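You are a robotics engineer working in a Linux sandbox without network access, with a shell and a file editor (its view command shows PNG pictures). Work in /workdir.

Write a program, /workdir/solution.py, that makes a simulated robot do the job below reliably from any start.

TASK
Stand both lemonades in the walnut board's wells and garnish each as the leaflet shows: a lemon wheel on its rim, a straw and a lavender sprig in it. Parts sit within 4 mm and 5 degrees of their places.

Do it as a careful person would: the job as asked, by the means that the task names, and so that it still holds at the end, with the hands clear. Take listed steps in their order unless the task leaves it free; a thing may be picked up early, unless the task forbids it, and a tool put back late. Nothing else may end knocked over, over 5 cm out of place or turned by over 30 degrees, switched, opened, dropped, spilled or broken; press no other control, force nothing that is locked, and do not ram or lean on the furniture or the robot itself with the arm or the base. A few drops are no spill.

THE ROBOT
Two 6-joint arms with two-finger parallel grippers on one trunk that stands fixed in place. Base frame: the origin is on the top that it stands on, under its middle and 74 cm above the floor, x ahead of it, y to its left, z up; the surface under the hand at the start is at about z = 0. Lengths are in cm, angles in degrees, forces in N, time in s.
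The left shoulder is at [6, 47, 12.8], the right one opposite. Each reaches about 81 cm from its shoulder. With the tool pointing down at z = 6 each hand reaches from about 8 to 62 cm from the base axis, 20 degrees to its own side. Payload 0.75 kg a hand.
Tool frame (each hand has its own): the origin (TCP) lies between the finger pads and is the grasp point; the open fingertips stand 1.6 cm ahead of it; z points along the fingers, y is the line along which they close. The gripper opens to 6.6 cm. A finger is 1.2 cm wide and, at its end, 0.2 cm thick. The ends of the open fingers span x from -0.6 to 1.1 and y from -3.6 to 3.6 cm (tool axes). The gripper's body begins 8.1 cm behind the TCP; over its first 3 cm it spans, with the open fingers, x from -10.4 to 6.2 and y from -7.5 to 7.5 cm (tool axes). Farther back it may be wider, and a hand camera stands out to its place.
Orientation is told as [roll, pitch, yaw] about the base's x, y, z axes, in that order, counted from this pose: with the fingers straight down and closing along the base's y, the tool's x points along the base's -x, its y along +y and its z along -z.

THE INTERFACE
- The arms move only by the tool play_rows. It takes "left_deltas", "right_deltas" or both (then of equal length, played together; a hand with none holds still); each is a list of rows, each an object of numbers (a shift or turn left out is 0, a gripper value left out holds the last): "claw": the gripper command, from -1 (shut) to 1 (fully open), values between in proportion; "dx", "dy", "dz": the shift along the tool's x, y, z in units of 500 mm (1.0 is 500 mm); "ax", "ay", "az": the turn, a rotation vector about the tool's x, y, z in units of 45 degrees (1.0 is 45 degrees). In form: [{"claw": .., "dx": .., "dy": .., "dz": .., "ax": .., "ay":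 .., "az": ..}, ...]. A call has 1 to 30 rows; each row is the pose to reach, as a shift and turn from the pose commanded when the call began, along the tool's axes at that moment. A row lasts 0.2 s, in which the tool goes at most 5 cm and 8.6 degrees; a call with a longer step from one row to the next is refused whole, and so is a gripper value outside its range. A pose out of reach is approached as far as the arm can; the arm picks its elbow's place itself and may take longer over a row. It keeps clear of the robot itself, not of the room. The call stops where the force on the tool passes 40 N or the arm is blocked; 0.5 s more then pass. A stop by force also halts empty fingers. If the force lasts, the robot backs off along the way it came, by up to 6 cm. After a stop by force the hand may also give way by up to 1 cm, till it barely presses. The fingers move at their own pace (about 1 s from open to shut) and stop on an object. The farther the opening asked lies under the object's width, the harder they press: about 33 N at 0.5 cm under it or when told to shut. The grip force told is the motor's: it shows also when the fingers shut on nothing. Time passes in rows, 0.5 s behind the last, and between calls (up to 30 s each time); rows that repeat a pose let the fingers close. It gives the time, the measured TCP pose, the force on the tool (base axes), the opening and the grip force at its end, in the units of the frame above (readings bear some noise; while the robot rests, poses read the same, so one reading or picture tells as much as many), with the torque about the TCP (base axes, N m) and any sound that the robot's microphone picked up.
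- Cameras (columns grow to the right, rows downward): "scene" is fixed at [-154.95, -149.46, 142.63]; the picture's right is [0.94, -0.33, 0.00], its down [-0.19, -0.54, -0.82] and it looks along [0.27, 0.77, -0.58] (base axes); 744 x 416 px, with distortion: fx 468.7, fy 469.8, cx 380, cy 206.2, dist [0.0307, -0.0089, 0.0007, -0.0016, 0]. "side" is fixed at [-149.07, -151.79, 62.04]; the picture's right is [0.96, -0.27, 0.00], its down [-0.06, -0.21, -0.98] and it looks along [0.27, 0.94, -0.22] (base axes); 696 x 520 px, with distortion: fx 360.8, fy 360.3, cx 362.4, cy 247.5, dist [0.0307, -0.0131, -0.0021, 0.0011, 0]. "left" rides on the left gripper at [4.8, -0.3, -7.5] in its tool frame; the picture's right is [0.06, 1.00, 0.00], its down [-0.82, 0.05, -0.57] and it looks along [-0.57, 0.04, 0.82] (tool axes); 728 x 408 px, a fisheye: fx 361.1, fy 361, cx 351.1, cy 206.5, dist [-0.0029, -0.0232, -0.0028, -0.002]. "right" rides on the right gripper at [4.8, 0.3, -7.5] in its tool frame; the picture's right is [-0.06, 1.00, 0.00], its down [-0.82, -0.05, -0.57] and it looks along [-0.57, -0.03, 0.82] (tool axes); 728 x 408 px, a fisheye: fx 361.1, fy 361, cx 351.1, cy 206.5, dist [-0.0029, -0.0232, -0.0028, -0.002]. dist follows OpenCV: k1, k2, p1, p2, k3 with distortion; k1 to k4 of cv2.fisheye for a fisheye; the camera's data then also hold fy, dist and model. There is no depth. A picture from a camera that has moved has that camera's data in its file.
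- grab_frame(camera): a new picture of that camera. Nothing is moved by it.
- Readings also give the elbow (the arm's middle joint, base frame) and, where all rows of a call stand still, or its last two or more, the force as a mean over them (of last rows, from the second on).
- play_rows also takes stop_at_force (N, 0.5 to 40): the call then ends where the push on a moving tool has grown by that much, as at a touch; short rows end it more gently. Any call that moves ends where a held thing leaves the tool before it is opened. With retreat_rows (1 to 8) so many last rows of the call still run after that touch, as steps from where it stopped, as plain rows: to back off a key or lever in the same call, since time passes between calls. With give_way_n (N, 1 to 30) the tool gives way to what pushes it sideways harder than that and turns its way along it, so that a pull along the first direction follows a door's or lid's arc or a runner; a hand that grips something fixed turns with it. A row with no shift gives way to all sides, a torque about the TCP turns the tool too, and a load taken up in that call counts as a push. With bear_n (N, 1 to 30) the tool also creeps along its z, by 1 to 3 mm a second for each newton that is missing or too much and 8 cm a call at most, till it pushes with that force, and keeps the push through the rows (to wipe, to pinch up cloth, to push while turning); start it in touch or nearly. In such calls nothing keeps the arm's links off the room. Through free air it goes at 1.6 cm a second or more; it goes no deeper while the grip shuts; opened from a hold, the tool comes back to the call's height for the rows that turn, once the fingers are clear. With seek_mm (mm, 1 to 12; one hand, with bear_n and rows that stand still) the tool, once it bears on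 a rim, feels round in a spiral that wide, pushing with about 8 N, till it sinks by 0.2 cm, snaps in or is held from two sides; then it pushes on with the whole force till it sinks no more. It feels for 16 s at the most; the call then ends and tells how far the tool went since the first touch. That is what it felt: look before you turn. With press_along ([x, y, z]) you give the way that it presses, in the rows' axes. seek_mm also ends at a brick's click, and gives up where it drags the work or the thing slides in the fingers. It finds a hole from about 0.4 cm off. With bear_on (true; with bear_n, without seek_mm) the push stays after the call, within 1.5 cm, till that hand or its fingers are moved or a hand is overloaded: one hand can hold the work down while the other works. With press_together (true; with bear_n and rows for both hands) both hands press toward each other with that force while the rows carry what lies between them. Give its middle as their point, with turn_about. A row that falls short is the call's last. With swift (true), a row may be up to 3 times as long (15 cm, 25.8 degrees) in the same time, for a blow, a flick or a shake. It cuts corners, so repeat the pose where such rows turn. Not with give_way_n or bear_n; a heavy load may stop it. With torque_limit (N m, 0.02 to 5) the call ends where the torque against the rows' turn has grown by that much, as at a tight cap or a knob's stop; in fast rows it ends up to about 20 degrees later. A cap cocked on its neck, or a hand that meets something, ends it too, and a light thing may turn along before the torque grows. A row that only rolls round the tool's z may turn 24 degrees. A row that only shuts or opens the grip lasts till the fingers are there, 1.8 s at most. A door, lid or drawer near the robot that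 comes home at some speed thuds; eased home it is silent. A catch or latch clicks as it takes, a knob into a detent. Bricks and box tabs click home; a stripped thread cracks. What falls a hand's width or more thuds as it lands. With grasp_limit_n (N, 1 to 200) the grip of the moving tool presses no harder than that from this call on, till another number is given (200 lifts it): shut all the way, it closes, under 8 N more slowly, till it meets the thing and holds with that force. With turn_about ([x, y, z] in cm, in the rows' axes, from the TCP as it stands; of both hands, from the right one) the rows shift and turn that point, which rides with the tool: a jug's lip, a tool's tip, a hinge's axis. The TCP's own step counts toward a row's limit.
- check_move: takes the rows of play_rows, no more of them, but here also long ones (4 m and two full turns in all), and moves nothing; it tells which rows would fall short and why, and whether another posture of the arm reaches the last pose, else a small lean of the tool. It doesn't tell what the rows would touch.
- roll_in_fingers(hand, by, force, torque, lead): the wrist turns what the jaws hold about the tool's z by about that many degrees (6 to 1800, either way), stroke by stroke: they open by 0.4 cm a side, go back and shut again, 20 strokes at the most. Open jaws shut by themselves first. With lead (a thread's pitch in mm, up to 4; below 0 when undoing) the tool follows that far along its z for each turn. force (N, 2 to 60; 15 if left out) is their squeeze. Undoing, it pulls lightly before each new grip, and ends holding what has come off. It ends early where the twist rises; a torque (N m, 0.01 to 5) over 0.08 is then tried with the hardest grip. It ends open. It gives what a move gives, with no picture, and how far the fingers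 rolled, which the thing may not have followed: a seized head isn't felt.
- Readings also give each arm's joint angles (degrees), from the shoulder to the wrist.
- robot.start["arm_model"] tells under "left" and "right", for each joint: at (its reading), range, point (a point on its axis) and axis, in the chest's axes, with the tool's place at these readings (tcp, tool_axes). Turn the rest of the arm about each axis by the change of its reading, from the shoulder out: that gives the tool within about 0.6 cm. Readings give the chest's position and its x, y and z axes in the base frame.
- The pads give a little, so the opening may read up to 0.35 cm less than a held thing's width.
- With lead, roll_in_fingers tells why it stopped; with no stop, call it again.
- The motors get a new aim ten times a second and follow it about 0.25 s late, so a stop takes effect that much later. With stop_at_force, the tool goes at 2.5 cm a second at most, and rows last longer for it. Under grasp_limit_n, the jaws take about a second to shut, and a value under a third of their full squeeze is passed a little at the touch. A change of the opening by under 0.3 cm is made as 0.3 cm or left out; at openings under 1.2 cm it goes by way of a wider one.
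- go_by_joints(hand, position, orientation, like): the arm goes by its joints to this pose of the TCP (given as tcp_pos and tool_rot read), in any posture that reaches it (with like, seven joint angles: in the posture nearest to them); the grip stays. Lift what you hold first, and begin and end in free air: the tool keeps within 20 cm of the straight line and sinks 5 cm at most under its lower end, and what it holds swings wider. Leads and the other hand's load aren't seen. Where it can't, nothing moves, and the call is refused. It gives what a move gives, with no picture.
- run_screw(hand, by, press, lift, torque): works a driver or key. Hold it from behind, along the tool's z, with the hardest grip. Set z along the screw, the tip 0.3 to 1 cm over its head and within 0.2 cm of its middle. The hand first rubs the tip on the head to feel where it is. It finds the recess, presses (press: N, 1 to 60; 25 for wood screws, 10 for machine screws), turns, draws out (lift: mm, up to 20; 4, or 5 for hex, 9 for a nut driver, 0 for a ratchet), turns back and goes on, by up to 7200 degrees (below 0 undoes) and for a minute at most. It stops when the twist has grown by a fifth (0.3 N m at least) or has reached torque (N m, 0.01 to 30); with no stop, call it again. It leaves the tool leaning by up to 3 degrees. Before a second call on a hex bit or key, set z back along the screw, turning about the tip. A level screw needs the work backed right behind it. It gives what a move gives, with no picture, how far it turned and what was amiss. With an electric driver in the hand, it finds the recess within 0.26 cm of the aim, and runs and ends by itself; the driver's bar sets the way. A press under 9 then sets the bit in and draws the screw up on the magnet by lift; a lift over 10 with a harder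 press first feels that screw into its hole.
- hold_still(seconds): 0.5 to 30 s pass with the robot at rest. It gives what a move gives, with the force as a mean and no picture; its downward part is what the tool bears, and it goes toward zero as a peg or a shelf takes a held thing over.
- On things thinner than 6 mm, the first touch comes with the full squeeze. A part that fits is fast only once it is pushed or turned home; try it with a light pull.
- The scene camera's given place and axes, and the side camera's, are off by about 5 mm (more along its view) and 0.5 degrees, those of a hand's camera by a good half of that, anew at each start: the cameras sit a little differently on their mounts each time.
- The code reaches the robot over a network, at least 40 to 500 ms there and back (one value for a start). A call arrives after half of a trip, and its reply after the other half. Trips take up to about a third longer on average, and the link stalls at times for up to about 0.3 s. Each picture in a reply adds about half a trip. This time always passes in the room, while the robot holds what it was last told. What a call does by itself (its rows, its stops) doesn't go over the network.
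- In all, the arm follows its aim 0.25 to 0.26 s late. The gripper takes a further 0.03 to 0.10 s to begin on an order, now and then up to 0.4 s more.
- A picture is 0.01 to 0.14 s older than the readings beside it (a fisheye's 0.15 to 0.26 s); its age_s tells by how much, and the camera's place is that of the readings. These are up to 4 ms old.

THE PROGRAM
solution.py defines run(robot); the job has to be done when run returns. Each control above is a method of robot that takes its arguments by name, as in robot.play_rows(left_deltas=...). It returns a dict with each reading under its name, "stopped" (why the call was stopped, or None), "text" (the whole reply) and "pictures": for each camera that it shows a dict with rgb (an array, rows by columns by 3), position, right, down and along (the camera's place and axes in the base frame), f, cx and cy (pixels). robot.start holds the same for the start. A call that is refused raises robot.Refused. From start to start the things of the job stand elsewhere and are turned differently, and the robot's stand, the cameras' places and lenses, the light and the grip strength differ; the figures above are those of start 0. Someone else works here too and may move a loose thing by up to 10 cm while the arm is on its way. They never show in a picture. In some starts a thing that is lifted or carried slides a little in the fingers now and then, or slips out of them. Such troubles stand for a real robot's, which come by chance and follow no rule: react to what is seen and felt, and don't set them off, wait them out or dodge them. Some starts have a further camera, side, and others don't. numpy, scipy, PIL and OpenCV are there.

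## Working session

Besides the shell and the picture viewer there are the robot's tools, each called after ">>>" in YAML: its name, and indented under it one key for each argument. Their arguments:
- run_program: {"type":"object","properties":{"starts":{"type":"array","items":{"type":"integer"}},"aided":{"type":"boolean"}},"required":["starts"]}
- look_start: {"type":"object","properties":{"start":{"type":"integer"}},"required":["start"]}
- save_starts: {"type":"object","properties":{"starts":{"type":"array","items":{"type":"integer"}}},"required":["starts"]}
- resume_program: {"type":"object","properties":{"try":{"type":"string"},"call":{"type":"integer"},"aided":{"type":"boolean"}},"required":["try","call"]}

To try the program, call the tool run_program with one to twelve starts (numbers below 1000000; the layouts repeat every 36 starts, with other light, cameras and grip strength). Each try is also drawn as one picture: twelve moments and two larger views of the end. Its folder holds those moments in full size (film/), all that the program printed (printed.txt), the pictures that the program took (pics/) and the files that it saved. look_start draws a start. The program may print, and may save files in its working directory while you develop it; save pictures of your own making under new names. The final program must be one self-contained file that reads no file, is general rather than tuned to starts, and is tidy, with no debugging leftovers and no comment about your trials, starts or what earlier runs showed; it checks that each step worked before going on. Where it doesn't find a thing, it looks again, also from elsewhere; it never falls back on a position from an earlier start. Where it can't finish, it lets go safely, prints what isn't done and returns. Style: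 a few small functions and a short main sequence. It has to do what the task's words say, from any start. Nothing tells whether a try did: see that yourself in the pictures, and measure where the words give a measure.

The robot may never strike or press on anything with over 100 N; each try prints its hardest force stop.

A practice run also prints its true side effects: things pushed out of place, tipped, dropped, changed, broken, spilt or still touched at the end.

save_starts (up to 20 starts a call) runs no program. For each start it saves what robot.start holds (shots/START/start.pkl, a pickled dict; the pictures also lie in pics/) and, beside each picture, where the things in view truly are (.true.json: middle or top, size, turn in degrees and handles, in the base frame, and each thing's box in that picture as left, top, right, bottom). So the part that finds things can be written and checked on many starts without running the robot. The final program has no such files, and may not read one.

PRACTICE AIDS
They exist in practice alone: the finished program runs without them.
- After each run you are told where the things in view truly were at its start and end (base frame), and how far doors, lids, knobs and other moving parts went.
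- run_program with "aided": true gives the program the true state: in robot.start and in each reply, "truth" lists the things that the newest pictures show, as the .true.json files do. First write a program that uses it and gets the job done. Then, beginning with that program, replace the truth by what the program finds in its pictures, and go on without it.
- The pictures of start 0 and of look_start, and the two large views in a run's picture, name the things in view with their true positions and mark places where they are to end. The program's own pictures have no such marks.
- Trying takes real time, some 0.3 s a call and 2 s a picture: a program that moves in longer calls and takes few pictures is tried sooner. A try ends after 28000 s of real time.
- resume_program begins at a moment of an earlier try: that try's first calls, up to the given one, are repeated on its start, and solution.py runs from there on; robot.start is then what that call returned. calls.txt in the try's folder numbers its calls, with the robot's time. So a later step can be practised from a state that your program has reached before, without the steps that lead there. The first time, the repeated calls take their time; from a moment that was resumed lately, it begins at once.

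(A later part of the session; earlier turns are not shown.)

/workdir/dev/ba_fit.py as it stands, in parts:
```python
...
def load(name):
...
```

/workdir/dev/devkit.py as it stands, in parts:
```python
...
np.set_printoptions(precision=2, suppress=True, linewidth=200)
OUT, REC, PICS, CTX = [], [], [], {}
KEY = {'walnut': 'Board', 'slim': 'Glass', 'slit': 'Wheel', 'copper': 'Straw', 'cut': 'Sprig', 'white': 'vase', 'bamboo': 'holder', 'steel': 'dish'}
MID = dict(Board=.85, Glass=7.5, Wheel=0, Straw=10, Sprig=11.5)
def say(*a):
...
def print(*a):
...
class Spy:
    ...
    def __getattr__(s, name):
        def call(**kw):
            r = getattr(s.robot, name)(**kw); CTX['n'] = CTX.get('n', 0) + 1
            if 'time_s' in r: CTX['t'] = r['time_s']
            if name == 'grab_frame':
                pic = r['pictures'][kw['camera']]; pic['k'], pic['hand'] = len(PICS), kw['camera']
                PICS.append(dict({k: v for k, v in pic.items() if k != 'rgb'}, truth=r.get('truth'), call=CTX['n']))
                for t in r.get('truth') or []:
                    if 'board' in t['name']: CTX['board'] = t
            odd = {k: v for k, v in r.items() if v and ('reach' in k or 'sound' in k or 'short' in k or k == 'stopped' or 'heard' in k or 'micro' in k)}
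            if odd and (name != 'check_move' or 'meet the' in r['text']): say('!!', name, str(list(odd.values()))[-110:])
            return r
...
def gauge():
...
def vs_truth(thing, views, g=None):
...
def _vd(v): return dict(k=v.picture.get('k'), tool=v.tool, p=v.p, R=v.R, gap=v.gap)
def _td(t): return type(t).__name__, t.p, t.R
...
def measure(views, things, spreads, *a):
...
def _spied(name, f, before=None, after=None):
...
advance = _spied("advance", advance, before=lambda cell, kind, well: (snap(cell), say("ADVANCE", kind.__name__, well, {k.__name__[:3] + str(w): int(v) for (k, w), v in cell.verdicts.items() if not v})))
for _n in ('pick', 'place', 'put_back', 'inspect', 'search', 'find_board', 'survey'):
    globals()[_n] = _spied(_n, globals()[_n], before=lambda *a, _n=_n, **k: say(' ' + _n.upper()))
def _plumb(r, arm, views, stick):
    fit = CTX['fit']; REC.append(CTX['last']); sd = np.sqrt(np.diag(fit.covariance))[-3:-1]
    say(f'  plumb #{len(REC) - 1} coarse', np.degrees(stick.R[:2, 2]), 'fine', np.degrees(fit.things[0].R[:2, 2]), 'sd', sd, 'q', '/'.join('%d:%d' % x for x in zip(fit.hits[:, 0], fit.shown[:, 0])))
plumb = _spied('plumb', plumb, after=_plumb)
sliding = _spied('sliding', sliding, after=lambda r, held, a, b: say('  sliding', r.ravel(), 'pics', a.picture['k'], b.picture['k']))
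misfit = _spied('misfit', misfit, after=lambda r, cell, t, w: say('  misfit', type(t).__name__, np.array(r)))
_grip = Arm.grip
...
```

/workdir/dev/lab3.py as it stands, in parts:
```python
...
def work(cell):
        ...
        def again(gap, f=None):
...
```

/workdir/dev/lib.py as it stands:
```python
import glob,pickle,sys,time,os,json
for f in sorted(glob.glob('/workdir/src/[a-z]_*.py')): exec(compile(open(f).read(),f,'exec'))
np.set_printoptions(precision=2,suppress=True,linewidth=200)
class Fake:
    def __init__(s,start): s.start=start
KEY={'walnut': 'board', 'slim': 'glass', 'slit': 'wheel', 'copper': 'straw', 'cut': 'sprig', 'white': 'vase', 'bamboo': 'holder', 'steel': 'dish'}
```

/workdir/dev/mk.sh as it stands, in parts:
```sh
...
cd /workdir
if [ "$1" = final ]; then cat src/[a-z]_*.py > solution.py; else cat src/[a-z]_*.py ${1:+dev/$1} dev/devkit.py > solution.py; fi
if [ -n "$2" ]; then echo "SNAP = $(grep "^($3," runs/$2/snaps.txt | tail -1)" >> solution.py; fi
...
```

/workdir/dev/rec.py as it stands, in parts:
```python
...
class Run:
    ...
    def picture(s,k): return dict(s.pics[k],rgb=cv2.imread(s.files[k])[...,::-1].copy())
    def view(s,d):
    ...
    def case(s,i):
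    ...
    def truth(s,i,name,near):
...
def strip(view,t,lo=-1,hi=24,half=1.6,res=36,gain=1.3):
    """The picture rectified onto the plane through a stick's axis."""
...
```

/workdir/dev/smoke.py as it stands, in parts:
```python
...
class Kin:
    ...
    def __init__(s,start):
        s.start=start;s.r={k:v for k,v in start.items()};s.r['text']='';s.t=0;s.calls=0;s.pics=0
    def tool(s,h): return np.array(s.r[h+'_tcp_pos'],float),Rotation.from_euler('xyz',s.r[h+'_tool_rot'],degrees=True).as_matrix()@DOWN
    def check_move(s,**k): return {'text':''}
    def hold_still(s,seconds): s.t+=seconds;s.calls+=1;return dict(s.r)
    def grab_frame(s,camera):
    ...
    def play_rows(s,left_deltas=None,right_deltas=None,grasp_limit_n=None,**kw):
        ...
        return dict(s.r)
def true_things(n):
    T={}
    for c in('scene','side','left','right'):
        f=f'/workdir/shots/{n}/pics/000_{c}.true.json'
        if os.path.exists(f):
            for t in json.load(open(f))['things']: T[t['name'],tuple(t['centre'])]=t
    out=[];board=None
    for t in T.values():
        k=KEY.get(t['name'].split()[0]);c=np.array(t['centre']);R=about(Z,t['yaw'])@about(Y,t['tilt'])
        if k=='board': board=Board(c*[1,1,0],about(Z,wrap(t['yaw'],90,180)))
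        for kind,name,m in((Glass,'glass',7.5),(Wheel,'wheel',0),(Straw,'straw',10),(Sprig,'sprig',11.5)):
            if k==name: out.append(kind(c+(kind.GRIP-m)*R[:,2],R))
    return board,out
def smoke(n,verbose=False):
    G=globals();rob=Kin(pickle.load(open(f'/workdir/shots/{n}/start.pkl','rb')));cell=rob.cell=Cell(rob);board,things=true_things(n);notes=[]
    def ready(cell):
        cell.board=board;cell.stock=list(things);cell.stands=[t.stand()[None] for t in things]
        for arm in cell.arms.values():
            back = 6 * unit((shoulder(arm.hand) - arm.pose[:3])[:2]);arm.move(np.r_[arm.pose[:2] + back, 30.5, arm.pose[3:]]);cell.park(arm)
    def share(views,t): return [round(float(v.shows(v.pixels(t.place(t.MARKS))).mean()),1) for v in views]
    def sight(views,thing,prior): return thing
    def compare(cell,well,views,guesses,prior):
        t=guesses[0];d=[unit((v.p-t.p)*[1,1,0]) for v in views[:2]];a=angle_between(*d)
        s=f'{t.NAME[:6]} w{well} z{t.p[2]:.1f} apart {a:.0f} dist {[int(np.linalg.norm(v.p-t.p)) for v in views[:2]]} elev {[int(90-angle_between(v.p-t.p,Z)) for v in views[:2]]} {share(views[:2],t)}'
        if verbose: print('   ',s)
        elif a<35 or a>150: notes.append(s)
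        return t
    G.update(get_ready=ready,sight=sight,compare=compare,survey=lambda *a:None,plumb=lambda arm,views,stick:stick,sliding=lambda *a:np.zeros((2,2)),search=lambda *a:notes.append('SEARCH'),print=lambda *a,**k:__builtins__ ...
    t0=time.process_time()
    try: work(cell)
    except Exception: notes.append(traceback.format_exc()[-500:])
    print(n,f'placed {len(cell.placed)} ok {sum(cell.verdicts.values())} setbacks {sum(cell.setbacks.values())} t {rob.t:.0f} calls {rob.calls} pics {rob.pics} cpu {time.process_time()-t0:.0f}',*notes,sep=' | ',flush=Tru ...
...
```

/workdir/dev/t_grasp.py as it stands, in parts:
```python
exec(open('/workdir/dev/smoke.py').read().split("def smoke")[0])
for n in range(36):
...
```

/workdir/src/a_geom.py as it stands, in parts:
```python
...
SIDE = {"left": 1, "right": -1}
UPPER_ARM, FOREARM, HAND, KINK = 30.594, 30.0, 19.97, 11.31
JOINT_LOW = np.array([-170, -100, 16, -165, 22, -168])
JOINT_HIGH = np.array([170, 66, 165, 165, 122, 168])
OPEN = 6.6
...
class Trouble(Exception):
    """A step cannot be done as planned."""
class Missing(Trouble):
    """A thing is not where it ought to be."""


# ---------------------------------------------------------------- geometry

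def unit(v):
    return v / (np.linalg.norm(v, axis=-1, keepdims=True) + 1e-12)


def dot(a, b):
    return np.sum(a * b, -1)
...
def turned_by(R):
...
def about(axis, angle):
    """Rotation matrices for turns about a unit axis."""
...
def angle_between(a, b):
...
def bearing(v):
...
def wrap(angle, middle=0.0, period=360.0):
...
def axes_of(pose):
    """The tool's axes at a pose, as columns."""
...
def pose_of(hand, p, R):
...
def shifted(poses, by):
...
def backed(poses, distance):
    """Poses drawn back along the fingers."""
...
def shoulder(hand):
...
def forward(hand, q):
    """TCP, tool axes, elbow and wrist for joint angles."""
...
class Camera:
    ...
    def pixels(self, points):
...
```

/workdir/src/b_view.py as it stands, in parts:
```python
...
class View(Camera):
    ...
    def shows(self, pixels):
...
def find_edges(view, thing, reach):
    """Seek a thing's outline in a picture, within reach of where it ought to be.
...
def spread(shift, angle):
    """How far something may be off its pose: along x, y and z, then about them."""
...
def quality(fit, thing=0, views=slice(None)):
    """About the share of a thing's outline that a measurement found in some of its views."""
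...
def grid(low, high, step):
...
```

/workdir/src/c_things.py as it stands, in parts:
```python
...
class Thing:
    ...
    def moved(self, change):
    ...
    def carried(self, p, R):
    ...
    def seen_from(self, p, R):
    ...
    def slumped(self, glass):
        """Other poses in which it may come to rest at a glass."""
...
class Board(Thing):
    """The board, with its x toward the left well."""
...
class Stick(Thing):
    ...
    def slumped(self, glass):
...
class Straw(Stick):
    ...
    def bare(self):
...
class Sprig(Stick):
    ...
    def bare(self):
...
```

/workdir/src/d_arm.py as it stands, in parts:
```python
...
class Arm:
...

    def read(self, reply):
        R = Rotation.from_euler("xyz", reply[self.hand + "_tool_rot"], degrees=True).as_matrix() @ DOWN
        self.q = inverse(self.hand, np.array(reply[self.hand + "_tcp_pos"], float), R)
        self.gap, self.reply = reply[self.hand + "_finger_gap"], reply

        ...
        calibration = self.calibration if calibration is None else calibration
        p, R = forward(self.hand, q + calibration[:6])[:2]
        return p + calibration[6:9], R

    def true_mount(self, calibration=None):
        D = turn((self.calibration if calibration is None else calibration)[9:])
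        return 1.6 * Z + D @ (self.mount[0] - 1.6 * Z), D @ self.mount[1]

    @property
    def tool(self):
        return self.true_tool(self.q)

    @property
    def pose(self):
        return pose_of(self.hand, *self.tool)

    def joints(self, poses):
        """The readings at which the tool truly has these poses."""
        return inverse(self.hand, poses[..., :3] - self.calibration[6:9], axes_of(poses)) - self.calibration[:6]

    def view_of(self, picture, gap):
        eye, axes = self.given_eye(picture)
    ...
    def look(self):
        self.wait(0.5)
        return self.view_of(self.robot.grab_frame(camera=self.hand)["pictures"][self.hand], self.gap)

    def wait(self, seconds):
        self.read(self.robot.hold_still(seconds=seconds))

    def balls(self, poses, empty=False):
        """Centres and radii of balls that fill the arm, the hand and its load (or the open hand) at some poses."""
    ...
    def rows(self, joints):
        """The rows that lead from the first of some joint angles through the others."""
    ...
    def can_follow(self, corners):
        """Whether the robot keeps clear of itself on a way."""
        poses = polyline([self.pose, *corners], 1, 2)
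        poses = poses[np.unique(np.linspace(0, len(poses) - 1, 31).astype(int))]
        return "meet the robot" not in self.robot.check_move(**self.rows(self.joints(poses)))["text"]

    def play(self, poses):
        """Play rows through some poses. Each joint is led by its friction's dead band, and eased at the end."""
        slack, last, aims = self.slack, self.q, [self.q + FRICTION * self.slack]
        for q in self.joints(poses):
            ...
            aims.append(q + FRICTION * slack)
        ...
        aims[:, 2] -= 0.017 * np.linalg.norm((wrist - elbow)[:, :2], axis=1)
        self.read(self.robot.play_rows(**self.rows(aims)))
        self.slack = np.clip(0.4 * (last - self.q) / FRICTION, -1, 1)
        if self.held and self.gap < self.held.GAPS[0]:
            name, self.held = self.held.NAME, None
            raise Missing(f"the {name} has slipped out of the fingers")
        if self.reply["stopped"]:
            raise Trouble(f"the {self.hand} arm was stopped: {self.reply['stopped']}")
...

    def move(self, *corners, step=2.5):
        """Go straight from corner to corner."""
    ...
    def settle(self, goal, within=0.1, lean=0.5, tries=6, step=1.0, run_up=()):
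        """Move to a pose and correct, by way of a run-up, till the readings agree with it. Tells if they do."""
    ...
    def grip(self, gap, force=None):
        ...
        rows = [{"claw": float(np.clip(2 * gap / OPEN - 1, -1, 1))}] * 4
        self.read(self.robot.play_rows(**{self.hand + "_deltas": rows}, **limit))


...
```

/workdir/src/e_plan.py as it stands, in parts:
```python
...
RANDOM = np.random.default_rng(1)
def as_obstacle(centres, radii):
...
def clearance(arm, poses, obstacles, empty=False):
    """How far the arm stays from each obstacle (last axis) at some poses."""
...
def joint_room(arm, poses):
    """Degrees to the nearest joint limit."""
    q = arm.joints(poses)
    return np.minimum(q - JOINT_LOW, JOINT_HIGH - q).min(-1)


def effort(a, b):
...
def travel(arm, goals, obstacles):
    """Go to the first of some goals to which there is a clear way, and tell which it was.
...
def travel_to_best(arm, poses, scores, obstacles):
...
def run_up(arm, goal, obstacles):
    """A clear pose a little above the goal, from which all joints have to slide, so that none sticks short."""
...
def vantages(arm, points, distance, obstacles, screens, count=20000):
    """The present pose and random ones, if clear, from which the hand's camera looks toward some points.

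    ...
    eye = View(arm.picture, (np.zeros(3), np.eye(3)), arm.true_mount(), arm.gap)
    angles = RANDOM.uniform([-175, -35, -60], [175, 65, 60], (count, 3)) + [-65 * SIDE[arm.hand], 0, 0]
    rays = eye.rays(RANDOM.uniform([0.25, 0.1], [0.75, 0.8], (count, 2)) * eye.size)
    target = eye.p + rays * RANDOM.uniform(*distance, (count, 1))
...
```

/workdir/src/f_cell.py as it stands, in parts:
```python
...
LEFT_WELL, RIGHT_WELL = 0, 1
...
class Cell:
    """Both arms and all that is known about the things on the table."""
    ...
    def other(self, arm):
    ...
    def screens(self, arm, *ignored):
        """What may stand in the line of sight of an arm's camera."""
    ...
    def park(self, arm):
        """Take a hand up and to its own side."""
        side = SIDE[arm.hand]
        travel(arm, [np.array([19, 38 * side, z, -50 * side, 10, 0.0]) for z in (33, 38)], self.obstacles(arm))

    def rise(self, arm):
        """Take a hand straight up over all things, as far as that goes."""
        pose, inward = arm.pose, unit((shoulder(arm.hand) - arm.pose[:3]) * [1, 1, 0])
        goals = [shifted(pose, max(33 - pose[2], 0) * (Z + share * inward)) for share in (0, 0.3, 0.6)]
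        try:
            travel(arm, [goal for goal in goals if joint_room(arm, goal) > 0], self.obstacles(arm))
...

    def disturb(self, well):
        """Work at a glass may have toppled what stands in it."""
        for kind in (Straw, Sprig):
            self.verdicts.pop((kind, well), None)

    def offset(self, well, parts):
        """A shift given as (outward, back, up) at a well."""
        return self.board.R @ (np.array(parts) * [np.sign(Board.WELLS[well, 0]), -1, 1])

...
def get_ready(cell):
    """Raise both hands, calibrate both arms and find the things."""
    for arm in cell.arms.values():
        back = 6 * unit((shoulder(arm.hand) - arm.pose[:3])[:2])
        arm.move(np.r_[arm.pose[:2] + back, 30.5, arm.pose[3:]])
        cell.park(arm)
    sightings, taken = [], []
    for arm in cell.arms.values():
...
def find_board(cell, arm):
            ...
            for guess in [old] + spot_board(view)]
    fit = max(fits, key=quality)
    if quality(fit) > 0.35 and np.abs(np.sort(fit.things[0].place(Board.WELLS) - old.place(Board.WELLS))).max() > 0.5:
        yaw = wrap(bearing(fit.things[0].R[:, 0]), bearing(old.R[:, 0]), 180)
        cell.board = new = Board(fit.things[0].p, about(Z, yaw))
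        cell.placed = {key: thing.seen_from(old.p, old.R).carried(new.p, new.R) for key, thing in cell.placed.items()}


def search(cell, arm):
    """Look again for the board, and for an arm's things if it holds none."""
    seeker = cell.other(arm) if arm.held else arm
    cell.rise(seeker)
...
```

```bash
cd /workdir && cat > src/g_steps.py <<'EOF'


# ---------------------------------------------------------------- measuring from near by

WATCHING = spread(0.35, 0.6)  # a view that the things in it correct


def look_at(cell, arm, things, count=2, keep_off=()):
    """Pictures of some things, from near by and from directions that differ; the newest first.

    Each has as its companion a picture by the other hand.
    """
    marks = [thing.place(thing.marks()) for thing in things]
    obstacles = cell.obstacles(arm) + list(keep_off)
    poses, eyes, seen = vantages(arm, np.vstack(marks), (16, 36), obstacles, cell.screens(arm))
    shares = [part.mean(1) for part in np.split(seen, np.cumsum([len(points) for points in marks])[:-1], 1)]
    sights = eyes - np.vstack(marks).mean(0)
    worth = np.prod(shares, 0) / np.linalg.norm(sights, axis=1) / (1 + ((angle_between(sights, Z) - 62) / 30) ** 2)
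    level = unit(sights * [1, 1, 0])
    apart = np.abs(np.cross(level[:, None], level)[..., 2])
    gain, chosen, views = np.max(worth * apart / (150 + effort(poses[:, None], poses)), 1), [], []
    for _ in range(count):
        chosen.append(travel_to_best(arm, poses, worth * gain / (150 + effort(arm.pose, poses)), obstacles))
        gain = apart[chosen].min(0)
        views.insert(0, arm.look())
        if cell.other(arm).held:
            views[0].companion = cell.other(arm).look()
    return views


def sight(views, thing, prior):
    """Measure a thing as the newest view has it, which comes first."""
    fit = measure(views, [thing], [FIXED] + [STRAY] * (len(views) - 1) + [prior], (1.5, 0.8, 0.4, 0.15, 0.08))
    if quality(fit) < 0.17 or quality(fit, views=0) < 0.12:
        raise Missing(f"the {thing.NAME} is not where it was")
    return fit.things[0]


def compare(cell, well, views, guesses):
    """Measure a thing, from the best of some guesses, together with the board and what else is in place at a well."""
    keys = [(kind, well) for kind in KINDS if (kind, well) in cell.placed and kind is not type(guesses[0])]
    others, watching, prior = [cell.board] + [cell.placed[key] for key in keys], [WATCHING] * len(views), guesses[0].LOOSE
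    spreads = [FIXED] + [spread((0.2, 0.2, 0.05), 1.0 * (kind is Wheel)) for kind, _ in keys]
    if len(guesses) > 1:
        near = measure(views, others, watching + spreads).views
        fits = [measure(near, [guess], [FIXED] * len(views) + [prior], (1.2, 0.6, 0.3, 0.15)) for guess in guesses]
        guesses = max(fits, key=quality).things
    fit = measure(views, guesses + others, watching + [prior] + spreads, (1.5, 0.8, 0.4, 0.15, 0.08))
    if quality(fit, 1) < 0.1 and quality(fit, min(len(others), 2)) < 0.15:
        raise Missing("the board is not where it was")
    if quality(fit) < 0.14:
        raise Trouble(f"the {guesses[0].NAME} is not clearly seen at its place")
    cell.placed.update((key, thing) for key, thing in zip(keys, fit.things[2:]) if cell.verdicts.get(key))
    return fit.things[0]


def slide(held, before, after):
    """How far a stick has slid along itself between two pictures by the hand that holds it."""
    cells, slides = grid((-1.5, -2), (1.5, 2), 0.01), []
    for height in (held.LENGTH - 1, held.GRIP - 3.5):
        points = held.place(height * Z) + cells[..., :1] * Y + cells[..., 1:] * held.R[:, 2]
        old, new = (view.at(held.HUE, view.pixels(view.tool[0] + points @ view.tool[1].T)) for view in (before, after))
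        match = cv2.matchTemplate(np.float32(new), np.float32(old[40:-40, 80:-80]), cv2.TM_CCOEFF_NORMED)
        slides.append((np.array(np.unravel_index(np.argmax(match), match.shape)) - (40, 80)) / 100)
    if max(abs(across) for across, _ in slides) > 0.08:
        raise Trouble(f"the {held.NAME} has turned in the fingers")
    return slides[0][1]


def plumb(views, stick, board):
    """Measure a stick in the other hand finely. For its direction, the views' own angles are better than any edges."""
    own, count = views[0].companion, len(views)
    held = stick.seen_from(*own.tool)
    views = [view.moved(np.r_[0, 0, 0, turned_by(own.tool[1] @ view.companion.tool[1].T)]) for view in views]
    fit = measure(views, [stick.bare(), board], [spread(0.35, 0)] * count + [spread(0.3, 1), FIXED], (1, 0.5, 0.25, 0.12))
    views = [view.moved(np.r_[0, 0, slide(held, view.companion, own), 0, 0, 0]) for view in fit.views]
    fit = measure(views, fit.things[:1], [spread(0.08, 0.15)] * count + [spread(0.2, 1)], (0.4, 0.2, 0.1, 0.05))
    if np.sqrt(np.diag(fit.covariance)[-3:-1]).max() > 0.3:
        raise Trouble(f"the {stick.NAME} is not clearly seen beside its glass")
    return type(stick)(fit.things[0].p, fit.things[0].R)


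def in_place(cell, thing, well):
    seat, middle = cell.seat(type(thing), well), thing.marks().mean(0)
    angle = angle_between(thing.R[:, 2], Z)
    if isinstance(thing, Wheel):
        angle = np.hypot(angle, wrap(bearing(thing.R[:, 0]) - bearing(seat.R[:, 0]), 0, 180))
    return angle < 4.5 and np.linalg.norm((thing.place(middle) - seat.place(middle)) @ seat.R / thing.LEEWAY) < 1


def inspect(cell, well):
    """Measure the parts at a well that have no verdict, and give them one."""
    kinds = [kind for kind in KINDS if (kind, well) in cell.placed and (kind, well) not in cell.verdicts]
    glass = cell.placed[Glass, well]
    arm = max(cell.arms.values(), key=lambda arm: (not arm.held, np.linalg.norm(arm.tool[0] - glass.p)))
    things = [cell.board if Glass in kinds else glass] + [cell.placed[kind, well] for kind in kinds]
    toppled = np.array([[*glass.p[:2], 4, 14, 18], [*glass.p[:2], 6.5, 18, 25]])
    views = look_at(cell, arm, things, 3, [toppled] if Straw in kinds else []) + [cell.other(arm).look()]
    for kind, thing in zip(kinds, things[1:]):
        thing = cell.placed[kind, well] = compare(cell, well, views, [thing] + thing.slumped(glass))
        cell.verdicts[kind, well] = in_place(cell, thing, well)
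        if cell.verdicts[kind, well] and kind is not Wheel:
            middle = thing.place(thing.marks().mean(0))
            cell.placed[kind, well] = kind(np.r_[middle[:2], cell.seat(kind, well).p[2]], np.eye(3))


# ---------------------------------------------------------------- taking and setting things

PINCH = np.array([0.35, 0, 1.05])  # where the fingers hold a thing, in tool axes


def hand_pose(arm, held, p, R):
    """The tool's pose at which a held thing has its grip point at p and the axes R."""
    axes = R @ held.R.T
    return pose_of(arm.hand, p - axes @ held.p, axes)


def stance(arm, held, thing, way, obstacles):
    """From which side the open hand best has hold of a thing, also at some shifts from there.

    Gives how badly that goes, and the thing turned to suit.
    """
    R = thing.R @ about(Z, thing.SPINS)
    poses = hand_pose(arm, held, thing.p, R)
    sweep = np.array([backed(poses, back) for back in (0, 2, 5, 9)] +
                     [shifted(poses, by * [1, 1, share]) for by in way for share in (0.3, 0.6, 1)])
    clear, room = clearance(arm, sweep, obstacles, empty=True).min(0), joint_room(arm, sweep).min(0)
    cost = np.sum(np.maximum(3 - clear, 0) ** 2, -1) + 0.02 * np.maximum(15 - room, 0) ** 2
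    cost += 1e-4 * np.sum(arm.joints(poses)[:, 3::2] ** 2, -1) + 100 * (clear.min(-1) < 0) + 100 * (room < 1)
    return cost.min(), type(thing)(thing.p, R[np.argmin(cost)])


def grasps_for(cell, arm, thing, well, lift, obstacles):
    """Grasps for both taking a thing and setting it, the best first: cost, the thing in tool axes, the thing turned."""
    seat, grasps = cell.seat(type(thing), well), []
    for pitch in thing.PITCHES:
        held = type(thing)(PINCH, axes_of(np.array([0, 0, 0, 0, pitch, 0.0])).T)
        cost, turned = stance(arm, held, thing, [lift * thing.R[:, 2]], obstacles)
        cost += stance(arm, held, seat, cell.offset(well, seat.STAGES), obstacles)[0]
        grasps.append((cost + 0.05 * abs(pitch - thing.PITCHES[0]), held, turned))
    return sorted(grasps, key=lambda grasp: grasp[0])


def close_in(arm, held, thing, views, prior):
    """Bring the open fingers round a thing, measuring it anew on the way, and grip it."""
    for back in (4.5, 2, 0):
        views = [arm.look()] + views
        thing = sight(views, thing, prior)
        goal = backed(hand_pose(arm, held, thing.p, thing.R), back)
        arm.settle(goal, 0.25 if back else 0.1, tries=4)
        if np.linalg.norm(arm.tool[0] - goal[:3]) > 0.6:
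            raise Trouble(f"something keeps the fingers from the {thing.NAME}")
    arm.grip(0, thing.FORCE)
    if not thing.GAPS[0] < arm.gap < thing.GAPS[1]:
        raise Missing(f"the fingers have missed the {thing.NAME}")
    return thing


def take(cell, arm, known, well, lift, prior):
    """Look at a thing, grip it so that it can be set at a well, and lift it."""
    arm.grip(OPEN)
    views = look_at(cell, arm, [known])
    thing = sight(views, known, prior)
    grasps = [grasp for cost, *grasp in grasps_for(cell, arm, thing, well, lift, cell.obstacles(arm, known)) if cost < 100]
    poses = [hand_pose(arm, held, turned.p, turned.R) for held, turned in grasps]
    ways = [(backed(pose, 9), pose, shifted(pose, lift * thing.R[:, 2])) for pose in poses]
    (held, thing), start = grasps[travel(arm, ways, cell.obstacles(arm))], arm.pose
    try:
        thing = close_in(arm, held, thing, views, prior)
    except Trouble:
        arm.grip(OPEN)
        arm.move(start, step=1)
        raise
    cell.forget(known)
    arm.held, arm.origin = held, (shifted(arm.pose, lift * thing.R[:, 2]), arm.pose)
    arm.move(arm.origin[0], step=0.6)


def pick(cell, kind, well):
    """Take a thing for a well: the one that is there already, with either hand, else the handiest one in stock."""
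    if (kind, well) in cell.placed:
        options = [(arm, cell.placed[kind, well]) for arm in cell.arms.values() if not arm.held]
        lift, prior = kind.STAGES[:, 2].max(), kind.LOOSE
        cell.setbacks[kind, well] += 1
        cell.verdicts.pop((kind, well), None)
        cell.disturb(well)
    else:
        options = [(cell.arms[kind.HAND], thing) for thing in cell.stock if type(thing) is kind]
        lift, prior = kind.LIFT, kind.SPREAD
    if not options:
        raise Missing(f"no {kind.NAME} is to be seen")
    for arm, _ in options:
        cell.park(cell.other(arm))
    costs = [grasps_for(cell, arm, thing, well, lift, cell.obstacles(arm, thing))[0][0] for arm, thing in options]
    take(cell, *options[np.argmin(costs)], well, lift, prior)


def let_go(cell, arm):
    cell.note(arm.held.carried(*arm.tool))
    arm.held = None
    arm.grip(OPEN)
    arm.move(backed(arm.pose, 8), step=0.8)


def put_back(cell, arm):
    """Return a held thing to where it was taken from."""
    travel(arm, arm.origin[:1], cell.obstacles(arm))
    arm.settle(arm.origin[0])
    arm.move(arm.origin[1], step=0.4)
    let_go(cell, arm)


def watch(cell, arm, well, goal):
    """Measure how a glass or wheel sits in the fingers, against its place, with pictures by both hands."""
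    thing = arm.held.carried(*arm.tool)
    way = np.vstack([np.linspace(arm.pose, goal, 4), [backed(goal, 8)]])
    base = cell.board if isinstance(thing, Glass) else cell.placed[Glass, well]
    views = look_at(cell, cell.other(arm), [thing, base], 2, [as_obstacle(*arm.balls(way, empty=True))])
    thing = compare(cell, well, views + [views[0].companion], [arm.held.carried(*arm.tool)])
    arm.held = thing.seen_from(*arm.tool)
    return thing


def fit_in(cell, arm, well, pose_at):
    """Lower a glass into its well, or a wheel onto its rim, stage by stage."""
    kind = type(arm.held)
    for stage in kind.STAGES[:-1]:
        arm.settle(pose_at(stage))
        watch(cell, arm, well, pose_at(0 * Z))
        arm.settle(pose_at(stage), 0.07)
    arm.settle(pose_at(kind.STAGES[-1]), 0.1, tries=3, step=0.5)
    arm.move(pose_at(kind.DROP * Z), step=0.15)
    if not in_place(cell, watch(cell, arm, well, pose_at(0 * Z)), well):
        raise Trouble(f"the {kind.NAME} did not go into its place")


def hold_plumb(cell, arm, goal):
    """Bring a stick to rest at a pose, very nearly upright. Tells if that worked."""
    return arm.settle(goal, np.array([0.12, 0.12, 0.08]), arm.held.LEAN, 25, 0.7, run_up(arm, goal, cell.obstacles(arm)))


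def stand_in(cell, arm, well, pose_at):
    """Measure a stick beside its glass, where all of it shows. Then hold it plumb just above the glass's bottom."""
    kind, (_, beside, high, over, low) = type(arm.held), arm.held.STAGES
    arm.settle(pose_at(beside), 0.2)
    views = look_at(cell, cell.other(arm), [arm.held.carried(*arm.tool).bare(), cell.placed[Glass, well]], 6)
    before = views[0].companion
    stick = compare(cell, well, views + [before], [arm.held.carried(*arm.tool)])
    arm.held = plumb(views, stick, cell.board).seen_from(*arm.tool)
    cell.park(cell.other(arm))
    arm.move(pose_at(high), step=1.2)
    arm.settle(pose_at(over), 0.15, tries=3)
    cell.disturb(well)
    arm.settle(pose_at(low), 0.15, tries=3, step=0.6)
    at_rest = False
    for _ in range(5):
        after = arm.look()
        slid = slide(arm.held, before, after)
        if abs(slid) > 0.05:
            arm.held, before = arm.held.moved(np.r_[slid * arm.held.R[:, 2], 0, 0, 0]), after
        elif at_rest:
            return
        at_rest = hold_plumb(cell, arm, pose_at(kind.DROP * Z))
    raise Trouble(f"the arm does not come to rest with the {kind.NAME} plumb")


def place(cell, arm, well):
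    """Bring the held thing to its place and let go of it there; if that goes amiss, lift it clear again."""
    def pose_at(stage):
        return hand_pose(arm, arm.held, cell.seat(kind, well).p + cell.offset(well, stage), axes)

    kind = type(arm.held)
    cell.park(cell.other(arm))
    axes = stance(arm, arm.held, cell.seat(kind, well), cell.offset(well, kind.STAGES), cell.obstacles(arm))[1].R
    travel(arm, [[pose_at(stage) for stage in kind.STAGES]], cell.obstacles(arm))
    clear = pose_at(kind.STAGES[:, 2].max() * Z)[2]
    try:
        (stand_in if issubclass(kind, Stick) else fit_in)(cell, arm, well, pose_at)
    except Slipped:
        raise
    except Trouble:
        arm.move(np.r_[arm.pose[:2], clear, arm.pose[3:]], step=0.6)
        raise
    let_go(cell, arm)
EOF
cat > src/z_main.py <<'EOF'


# ---------------------------------------------------------------- the job

# In the leaflet's order; each arm serves the well that is farther from it first.
PARTS = [(Glass, RIGHT_WELL), (Glass, LEFT_WELL), (Wheel, LEFT_WELL), (Wheel, RIGHT_WELL),
         (Straw, LEFT_WELL), (Straw, RIGHT_WELL), (Sprig, RIGHT_WELL), (Sprig, LEFT_WELL)]
PATIENCE = 9  # setbacks after which a part is left as it is


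def advance(cell, kind, well):
    """Take the next step toward having one part in its place. Only a sprig may wait in a hand meanwhile."""
    holder = next((arm for arm in cell.arms.values() if type(arm.held) is kind), None)
    loaded = [arm for arm in cell.arms.values() if arm.held]
    if (kind, well) in cell.placed and (kind, well) not in cell.verdicts:
        inspect(cell, well)
    elif holder and (kind, well) not in cell.placed:
        place(cell, holder, well)
    elif holder or any(type(arm.held) is not Sprig for arm in loaded):
        put_back(cell, holder or next(arm for arm in loaded if type(arm.held) is not Sprig))
    elif kind is Straw and (Sprig, well) in cell.placed and not loaded:
        pick(cell, Sprig, well)
    else:
        pick(cell, kind, well)


def recover(cell, kind, trouble):
    """Find out how things stand after a step has failed."""
    if isinstance(trouble, Slipped):
        arm, thing = trouble.arm, trouble.thing
        arm.grip(OPEN)
        arm.move(backed(arm.pose, 6), step=0.8)
        if not cell.note(thing):
            search(cell, type(thing))
    elif isinstance(trouble, Missing):
        search(cell, kind)


def open_parts(cell):
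    """The parts that are not known to be in place and can still be worked on."""
    return [(kind, well) for kind, well in PARTS if not cell.verdicts.get((kind, well))
            and cell.setbacks[kind, well] < PATIENCE and (kind is Glass or cell.verdicts.get((Glass, well)))]


def attempt(step, *arguments):
    """Take a step; gives what went wrong, if anything did."""
    try:
        step(*arguments)
    except Trouble as trouble:
        print(trouble)
        return trouble


def assemble(cell):
    while open_parts(cell):
        kind, well = open_parts(cell)[0]
        trouble = attempt(advance, cell, kind, well)
        if trouble:
            cell.setbacks[kind, well] += 1
            attempt(recover, cell, kind, trouble)


def run(robot):
    cell = Cell(robot)
    for arm in cell.arms.values():
        attempt(arm.move, shifted(arm.pose, 6 * arm.homeward + (30.5 - arm.pose[2]) * Z))
    if any(attempt(get_ready, cell) is None for _ in range(3)):
        assemble(cell)
        for well in (LEFT_WELL, RIGHT_WELL):
            cell.disturb(well)
        assemble(cell)
    for arm in cell.arms.values():
        if arm.held:
            attempt(put_back, cell, arm)
        attempt(cell.park, arm)
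    for kind, well in PARTS:
        if not cell.verdicts.get((kind, well)):
            print(f"Not done: the {('left', 'right')[well]} {kind.NAME} is not seen in its place.")
EOF
python3 - <<'EOF'
def sub(path, old, new, count=1):
    s=open(path).read(); assert s.count(old)>=1, (path, old); open(path,'w').write(s.replace(old,new,count))
sub('src/a_geom.py','''    """A thing is not where it ought to be."""
''','''    """A thing is not where it ought to be."""


class Slipped(Trouble):
    """A thing has left an arm's fingers."""

    def __init__(self, arm, thing):
        super().__init__(f"the {thing.NAME} has slipped out of the fingers")
        self.arm, self.thing = arm, thing
''')
d='src/d_arm.py'
sub(d,'''    def joints(self, poses):''','''    @property
    def homeward(self):
        return unit((shoulder(self.hand) - self.tool[0]) * [1, 1, 0])

    def joints(self, poses):''')
sub(d,'''        return "meet the robot" not in self.robot.check_move(**self.rows(self.joints(poses)))["text"]''','''        return "meet the robot" not in self.call("check_move", **self.rows(self.joints(poses)))["text"]''')
sub(d,'''    def read(self, reply):''','''    def call(self, control, **arguments):
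        try:
            return getattr(self.robot, control)(**arguments)
        except self.robot.Refused as refusal:
            raise Trouble(f"the {self.hand} arm refuses: {refusal}") from refusal

    def read(self, reply):''')
sub(d,'''        self.wait(0.5)
        return self.view_of(self.robot.grab_frame(camera=self.hand)["pictures"][self.hand], self.gap)

    def wait(self, seconds):
        self.read(self.robot.hold_still(seconds=seconds))
''','''        self.read(self.call("hold_still", seconds=0.5))
        self.check_hold()
        return self.view_of(self.call("grab_frame", camera=self.hand)["pictures"][self.hand], self.gap)

    def check_hold(self):
        if self.held and (self.gap < self.held.GAPS[0] or "left the tool" in (self.reply["stopped"] or "")):
            thing, self.held = self.held.carried(*self.tool), None
            raise Slipped(self, thing)
''')
sub(d,'''        self.read(self.robot.play_rows(**self.rows(aims)))
''','''        self.read(self.call("play_rows", **self.rows(aims)))
''')
sub(d,'''        if self.held and self.gap < self.held.GAPS[0]:
            name, self.held = self.held.NAME, None
            raise Missing(f"the {name} has slipped out of the fingers")
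''','''        self.check_hold()
''')
sub(d,'''self.read(self.robot.play_rows(**{self.hand + "_deltas": rows}, **limit))''','''self.read(self.call("play_rows", **{self.hand + "_deltas": rows}, **limit))''')
e='src/e_plan.py'
sub(e,'''    """Degrees to the nearest joint limit."""
    q = arm.joints(poses)
    return np.minimum(q - JOINT_LOW, JOINT_HIGH - q).min(-1)''','''    """Degrees to the nearest joint limit, or to having the wrist right over the shoulder."""
    q = arm.joints(poses)
    lean = q[..., 1] + (q[..., 2] + KINK) / 2
    return np.minimum(np.minimum(q - JOINT_LOW, JOINT_HIGH - q).min(-1), 3 * (lean - 12))''')
sub(e,'''    angles = RANDOM.uniform([-175, -35, -60], [175, 65, 60], (count, 3)) + [-65 * SIDE[arm.hand], 0, 0]
''','''    pitch, sway = (arm.upright_pitch, [175, 12, 12]) if arm.held else (15, [175, 50, 60])
    angles = RANDOM.uniform(-1, 1, (count, 3)) * sway + [-65 * SIDE[arm.hand], pitch, 0]
''')
sub(d,'''    def joints(self, poses):''','''    @property
    def upright_pitch(self):
        """The pitch at which the held thing is upright."""
        return np.degrees(np.arctan2(-self.held.R[0, 2], -self.held.R[2, 2]))

    def joints(self, poses):''')
f='src/f_cell.py'
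sub(f,'''        side = SIDE[arm.hand]
        travel(arm, [np.array([19, 38 * side, z, -50 * side, 10, 0.0]) for z in (33, 38)], self.obstacles(arm))
''','''        side = SIDE[arm.hand]
        x, y, yaw, pitch = (27, 25, -40, arm.upright_pitch) if arm.held else (19, 38, -50, 10)
        goals = [np.array([x, y * side, z, yaw * side, pitch, 0.0]) for z in (33, 38)]
        if effort(arm.pose, goals[0]) > 2:
            travel(arm, goals, self.obstacles(arm))
''')
sub(f,'''        pose, inward = arm.pose, unit((shoulder(arm.hand) - arm.pose[:3]) * [1, 1, 0])
        goals = [shifted(pose, max(33 - pose[2], 0) * (Z + share * inward)) for share in (0, 0.3, 0.6)]
''','''        goals = [shifted(arm.pose, max(33 - arm.pose[2], 0) * (Z + share * arm.homeward)) for share in (0, 0.3, 0.6)]
''')
sub(f,'''        """Work at a glass may have toppled what stands in it."""
        for kind in (Straw, Sprig):
            self.verdicts.pop((kind, well), None)
''','''        """Work at a glass may have upset its garnish."""
        for kind in (Wheel, Straw, Sprig):
            self.verdicts.pop((kind, well), None)

    def forget(self, thing):
        self.stock = [other for other in self.stock if other is not thing]
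        self.placed = {key: other for key, other in self.placed.items() if other is not thing}

    def note(self, thing):
        """Remember a thing that has left the fingers. Tells if that was at a place of its kind."""
        kind = type(thing)
        for well in (LEFT_WELL, RIGHT_WELL):
            if (kind, well) not in self.placed and (kind is Glass or (Glass, well) in self.placed):
                seat = self.seat(kind, well)
                off = thing.place(0 * Z) - seat.place(0 * Z)
                if np.hypot(*off[:2]) < 2.5:
                    self.placed[kind, well] = thing if off[2] < 0.5 else thing.moved(np.r_[-off[2] * Z, 0, 0, 0])
                    self.disturb(well)
                    return True
        self.stock.append(thing)
        return False
''')
sub(f,'''    """Raise both hands, calibrate both arms and find the things."""
    for arm in cell.arms.values():
        back = 6 * unit((shoulder(arm.hand) - arm.pose[:3])[:2])
        arm.move(np.r_[arm.pose[:2] + back, 30.5, arm.pose[3:]])
        cell.park(arm)
''','''    """Calibrate both arms and find the things."""
    for arm in cell.arms.values():
        cell.park(arm)
''')
sub(f,'''    fit = max(fits, key=quality)
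    if quality(fit) > 0.35 and np.abs(np.sort(fit.things[0].place(Board.WELLS) - old.place(Board.WELLS))).max() > 0.5:
        yaw = wrap(bearing(fit.things[0].R[:, 0]), bearing(old.R[:, 0]), 180)
        cell.board = new = Board(fit.things[0].p, about(Z, yaw))
        cell.placed''','''    fit = max(fits, key=quality)
    new = Board(fit.things[0].p, about(Z, wrap(bearing(fit.things[0].R[:, 0]), bearing(old.R[:, 0]), 180)))
    if quality(fit) > 0.35 and np.abs(new.place(Board.WELLS) - old.place(Board.WELLS)).max() > 0.7:
        cell.board = new
        cell.placed''')
sub(f,'''def search(cell, arm):
    """Look again for the board, and for an arm's things if it holds none."""
    seeker''','''def search(cell, kind):
    """Look again for the board, and for the things on the side of some kind if none is in that hand."""
    arm = cell.arms[kind.HAND]
    seeker''')
EOF
python3 - <<'EOF'
exec(open('/workdir/dev/lib.py').read())
st=pickle.load(open('/workdir/shots/0/start.pkl','rb'));cell=Cell(Fake(st));a=cell.arms['left']
a.held=Sprig(PINCH,axes_of(np.array([0,0,0,0,48,0.])).T);print(a.upright_pitch)
rng=np.random.default_rng(0);q=rng.uniform(JOINT_LOW,JOINT_HIGH,(8,6));w=forward('left',q)[3]-shoulder('left');w=np.einsum('nij,ni->nj',about(Z,-q[:,0]),w)
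print(np.degrees(np.arctan2(w[:,0],w[:,2])),q[:,1]+(q[:,2]+KINK)/2)
for p in ([27,25,33,-40,55,0],[27,25,38,-40,55,0],[19,38,33,-50,10,0],[19,38,38,-50,10,0]): p=np.array(p,float);print(a.joints(p),joint_room(a,p))
EOF
```

```text
48.00000000000001
[-38.56  74.73 -27.27 -14.11  49.27 -11.84 129.18  -1.42] [-38.51  75.25 -26.41 -14.07  51.64 -11.72 130.9   -1.08]
[ 53.6  -41.28 121.39 -15.34  46.7   18.56] 24.696235551784277
[ 53.6  -38.91 110.36 -13.58  55.08  15.77] 29.78810857195392
[ 30.5  -39.72 104.13   3.46 106.13 -18.27] 15.874819120857495
[ 30.5  -35.04  90.85   3.66 114.71 -17.7 ] 7.286679211869654
```

```bash
cd /workdir && cat > dev/sub.py <<'EOF'
def sub(path, old, new, count=1):
    path='/workdir/'+path;s=open(path).read(); assert s.count(old)>=1, (path, old); open(path,'w').write(s.replace(old,new,count))
EOF
python3 - <<'EOF'
exec(open('/workdir/dev/sub.py').read())
g='src/g_steps.py'
sub(g,'''    shares = [part.mean(1) for part''','''    shares = [part.mean(1) + 0.03 for part''')
sub(g,'''if (kind, well) in cell.placed and kind is not type(guesses[0])]''','''if cell.verdicts.get((kind, well))]''')
sub(g,'''    cell.placed.update((key, thing) for key, thing in zip(keys, fit.things[2:]) if cell.verdicts.get(key))''','''    cell.placed.update(zip(keys, fit.things[2:]))''')
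sub(g,'''def stance(arm, held, thing, way, obstacles):
    """From which side the open hand best has hold of a thing, also at some shifts from there.
''','''def stance(arm, held, thing, way, obstacles, whim=0):
    """From which side the open hand best has hold of a thing, also at some shifts from there. A whim varies the choice.
''')
sub(g,'''    return cost.min(), type(thing)''','''    cost += min(whim, 2) * RANDOM.random(len(cost))
    return cost.min(), type(thing)''')
sub(g,'''[lift * thing.R[:, 2]], obstacles)''','''[lift * thing.R[:, 2]], obstacles, cell.setbacks[type(thing), well])''')
sub(g,'''    axes = stance(arm, arm.held, cell.seat(kind, well), cell.offset(well, kind.STAGES), cell.obstacles(arm))[1].R
    travel(arm, [[pose_at(stage) for stage in kind.STAGES]], cell.obstacles(arm))
''','''    way, obstacles = cell.offset(well, kind.STAGES), cell.obstacles(arm)
    axes = stance(arm, arm.held, cell.seat(kind, well), way, obstacles, cell.setbacks[kind, well])[1].R
    travel(arm, [[pose_at(stage) for stage in kind.STAGES]], obstacles)
''')
sub('src/f_cell.py','''        return self.board.R @ (np.array(parts) * [np.sign(Board.WELLS[well, 0]), -1, 1])''','''        return (np.array(parts) * [np.sign(Board.WELLS[well, 0]), -1, 1]) @ self.board.R.T''')
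k='dev/devkit.py'
sub(k,'''def _plumb(r, arm, views, stick):
    fit = CTX['fit']; REC.append(CTX['last']); sd = np.sqrt(np.diag(fit.covariance))[-3:-1]
    say(f'  plumb #{len(REC) - 1} coarse', np.degrees(stick.R[:2, 2]), 'fine', np.degrees(fit.things[0].R[:2, 2]), 'sd', sd, 'q', '/'.join('%d:%d' % x for x in zip(fit.hits[:, 0], fit.shown[:, 0])))''','''def _plumb(r, views, stick, board):
    fit = CTX['fit']; REC.append(dict(CTX['last'], raw=[_vd(v) for v in views], own=[_vd(v.companion) for v in views], stick=_td(stick), board=_td(board))); sd = np.sqrt(np.diag(fit.covariance))[-4:-1]
    say(f'  plumb #{len(REC) - 1}', vs_truth(r, views) if r else '', 'coarse', np.degrees(stick.R[:2, 2]), 'fine', np.degrees(fit.things[0].R[:2, 2]), 'sd', sd, 'q', '/'.join('%d:%d' % x for x in zip(fit.hits[:, 0], fit.shown[:, 0])))''')
sub(k,'''sliding = _spied('sliding', sliding, after=lambda r, held, a, b: say('  sliding', r.ravel(), 'pics', a.picture['k'], b.picture['k']))
misfit = _spied('misfit', misfit, after=lambda r, cell, t, w: say('  misfit', type(t).__name__, np.array(r)))''','''slide = _spied('slide', slide, after=lambda r, held, a, b: (r is None or abs(r) > .02) and say('  slide', r, 'pics', a.picture['k'], b.picture['k']))
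in_place = _spied('in_place', in_place, after=lambda r, cell, t, w: say('  in_place', type(t).__name__, w, 'YES' if r else 'NO', (t.place(t.marks().mean(0)) - cell.seat(type(t), w).place(t.marks().mean(0))) @ cell.board.R))
def _truth_of(t, k):
    T = [x for x in PICS[k]['truth'] or [] if KEY.get(x['name'].split()[0]) == type(t).__name__]; g = gauge()
    if not T or not g: return ''
    m = t.place(MID[type(t).__name__] * Z); x = min(T, key=lambda x: np.linalg.norm(g[1] @ x['centre'] + g[2] - m))
    return f"believed-true {m - g[1] @ x['centre'] - g[2]} true z {x['centre'][2]} tilt {x['tilt']}"
def _release(cell, arm):
    t = arm.held.carried(*arm.tool); REC.append(dict(tag='release', views=[], thing=_td(t), k=len(PICS) - 1, q=arm.q, tool=arm.tool, hand=arm.hand))
    say('  RELEASE', type(t).__name__, arm.hand, 'lean', np.degrees(t.R[:2, 2]), _truth_of(t, -1))
let_go = _spied('let_go', let_go, before=_release)''')
sub(k,"""'find_board', 'survey')""","""'find_board', 'survey', 'recover')""")
sub(k,'''            if 'time_s' in r: CTX['t'] = r['time_s']''','''            if 'time_s' in r: CTX['t'] = r['time_s']
            if CTX['t'] > LIMIT: raise RuntimeError('time cap')''')
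sub(k,'''OUT, REC, PICS, CTX = [], [], [], {}''','''OUT, REC, PICS, CTX, LIMIT = [], [], [], {'t': 0}, 3000''')
sub(k,'''if odd and (name != 'check_move' or 'meet the' in r['text']): say('!!', name, str(list(odd.values()))[-110:])''','''if odd and (name != 'check_move' or 'meet the' in r['text']): say('!!', name, str(list(odd.values()))[-130:] if name != 'check_move' else '')''')
s='dev/smoke.py'
sub(s,"def compare(cell,well,views,guesses,prior):","def compare(cell,well,views,guesses):")
sub(s,"""        for arm in cell.arms.values():
            back = 6 * unit((shoulder(arm.hand) - arm.pose[:3])[:2]);arm.move(np.r_[arm.pose[:2] + back, 30.5, arm.pose[3:]]);cell.park(arm)""","""        for arm in cell.arms.values(): cell.park(arm)""")
sub(s,"plumb=lambda arm,views,stick:stick,sliding=lambda *a:np.zeros((2,2))","plumb=lambda views,stick,board:stick,slide=lambda *a:0")
sub(s,"    try: work(cell)","    G['Cell']=lambda robot:cell\n    try: run(rob)")
sub(s,"G=globals();rob=","G=globals();G['Cell']=Cell0;rob=")
sub(s,"def true_things(n):","Cell0=Cell\ndef true_things(n):")
sub(s,"s.r['text']='';","s.r['text']='';s.r['stopped']=None;")
EOF
cat > dev/t_station.py <<'EOF'
exec(open('/workdir/dev/rec.py').read())
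Stem=BareStem
slide=lambda *a:0
for name,i,j in (('024_start3',17,20),('025_start0',17,20),('025_start2',18,21),('025_start8',17,20),('025_start0',34,37),('025_start8',34,37)):
    R=Run(name);r=R.rec[i-1];views,things,sp=R.case(i-1);own=views[-1];views=views[:-1]
    for v in views: v.companion=own
    stick=thing(r['out'][0]);t=plumb(views,stick,things[1]);kind=type(t).__name__
    m=t.place(MID[kind]*Z);T=R.truth(i-1,kind,m)
    print(name,kind,'pos err',m-T[:3],'coarse',stick.place(MID[kind]*Z)-T[:3],'lean err',np.degrees((t.R[:,2]-own.tool[1]@R.rec[j]['d'])[:2]))
    if len(sys.argv)>1:
        fit=measure(views,[t.bare(),things[1]],[spread(.35,0)]*5+[FIXED]*2,(1,.5,.25,.12))
        ims=[strip(v,t,-1,2,1,48) for v in fit.views];globals().setdefault('rows',[]).append(np.hstack(ims))
        print([np.round(find_edges(v,t.bare(),.2)[2][-3:],1) for v in fit.views] if kind=='Sprig' else '')
if len(sys.argv)>1: cv2.imwrite('/tmp/feet.png',np.vstack([np.hstack(rows[:2]),np.hstack(rows[2:4]),np.hstack(rows[4:])]))
EOF
python3 dev/t_station.py 1
```

```text
024_start3 Sprig pos err [ 0.05 -0.03 -0.12] coarse [ 0.03  0.01 -0.08] lean err [0.02 0.05]
[array([nan, nan, nan]), array([-0.3, -0.4, -0.7]), array([nan, nan, nan]), array([0., 0., 0.]), array([0.3, 0.5, 0.5])]
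025_start0 Sprig pos err [ 0.08 -0.14 -0.03] coarse [-0.23 -0.06 -0.14] lean err [ 0.42 -0.13]
[array([nan, nan, nan]), array([nan, nan, nan]), array([0. , 0. , 0.5]), array([ nan, -0.1, -0.3]), array([nan, nan, nan])]
025_start2 Sprig pos err [-0.04  0.   -0.1 ] coarse [-0.    0.1  -0.16] lean err [0.07 0.05]
[array([-0.3,  1.9,  1.9]), array([nan, nan, nan]), array([-0.4, -0.2, -0.4]), array([ 0.6, -1.5, -1.8]), array([0.3, 0.3, 0. ])]
025_start8 Sprig pos err [-0.06  0.06  1.04] coarse [ 0.02 -0.06 -0.1 ] lean err [-0.14 -0.04]
[array([-0.4, -0.1,  0.1]), array([nan, nan, nan]), array([nan, nan, nan]), array([nan, nan, nan]), array([ 0. ,  0.2, -0.2])]
025_start0 Straw pos err [-0.03 -0.05 -0.13] coarse [-0.14  0.03 -0.01] lean err [-0.11  0.25]

025_start8 Straw pos err [-0.13 -0.05  0.02] coarse [-0.04 -0.18  0.17] lean err [-0.35  0.17]
```

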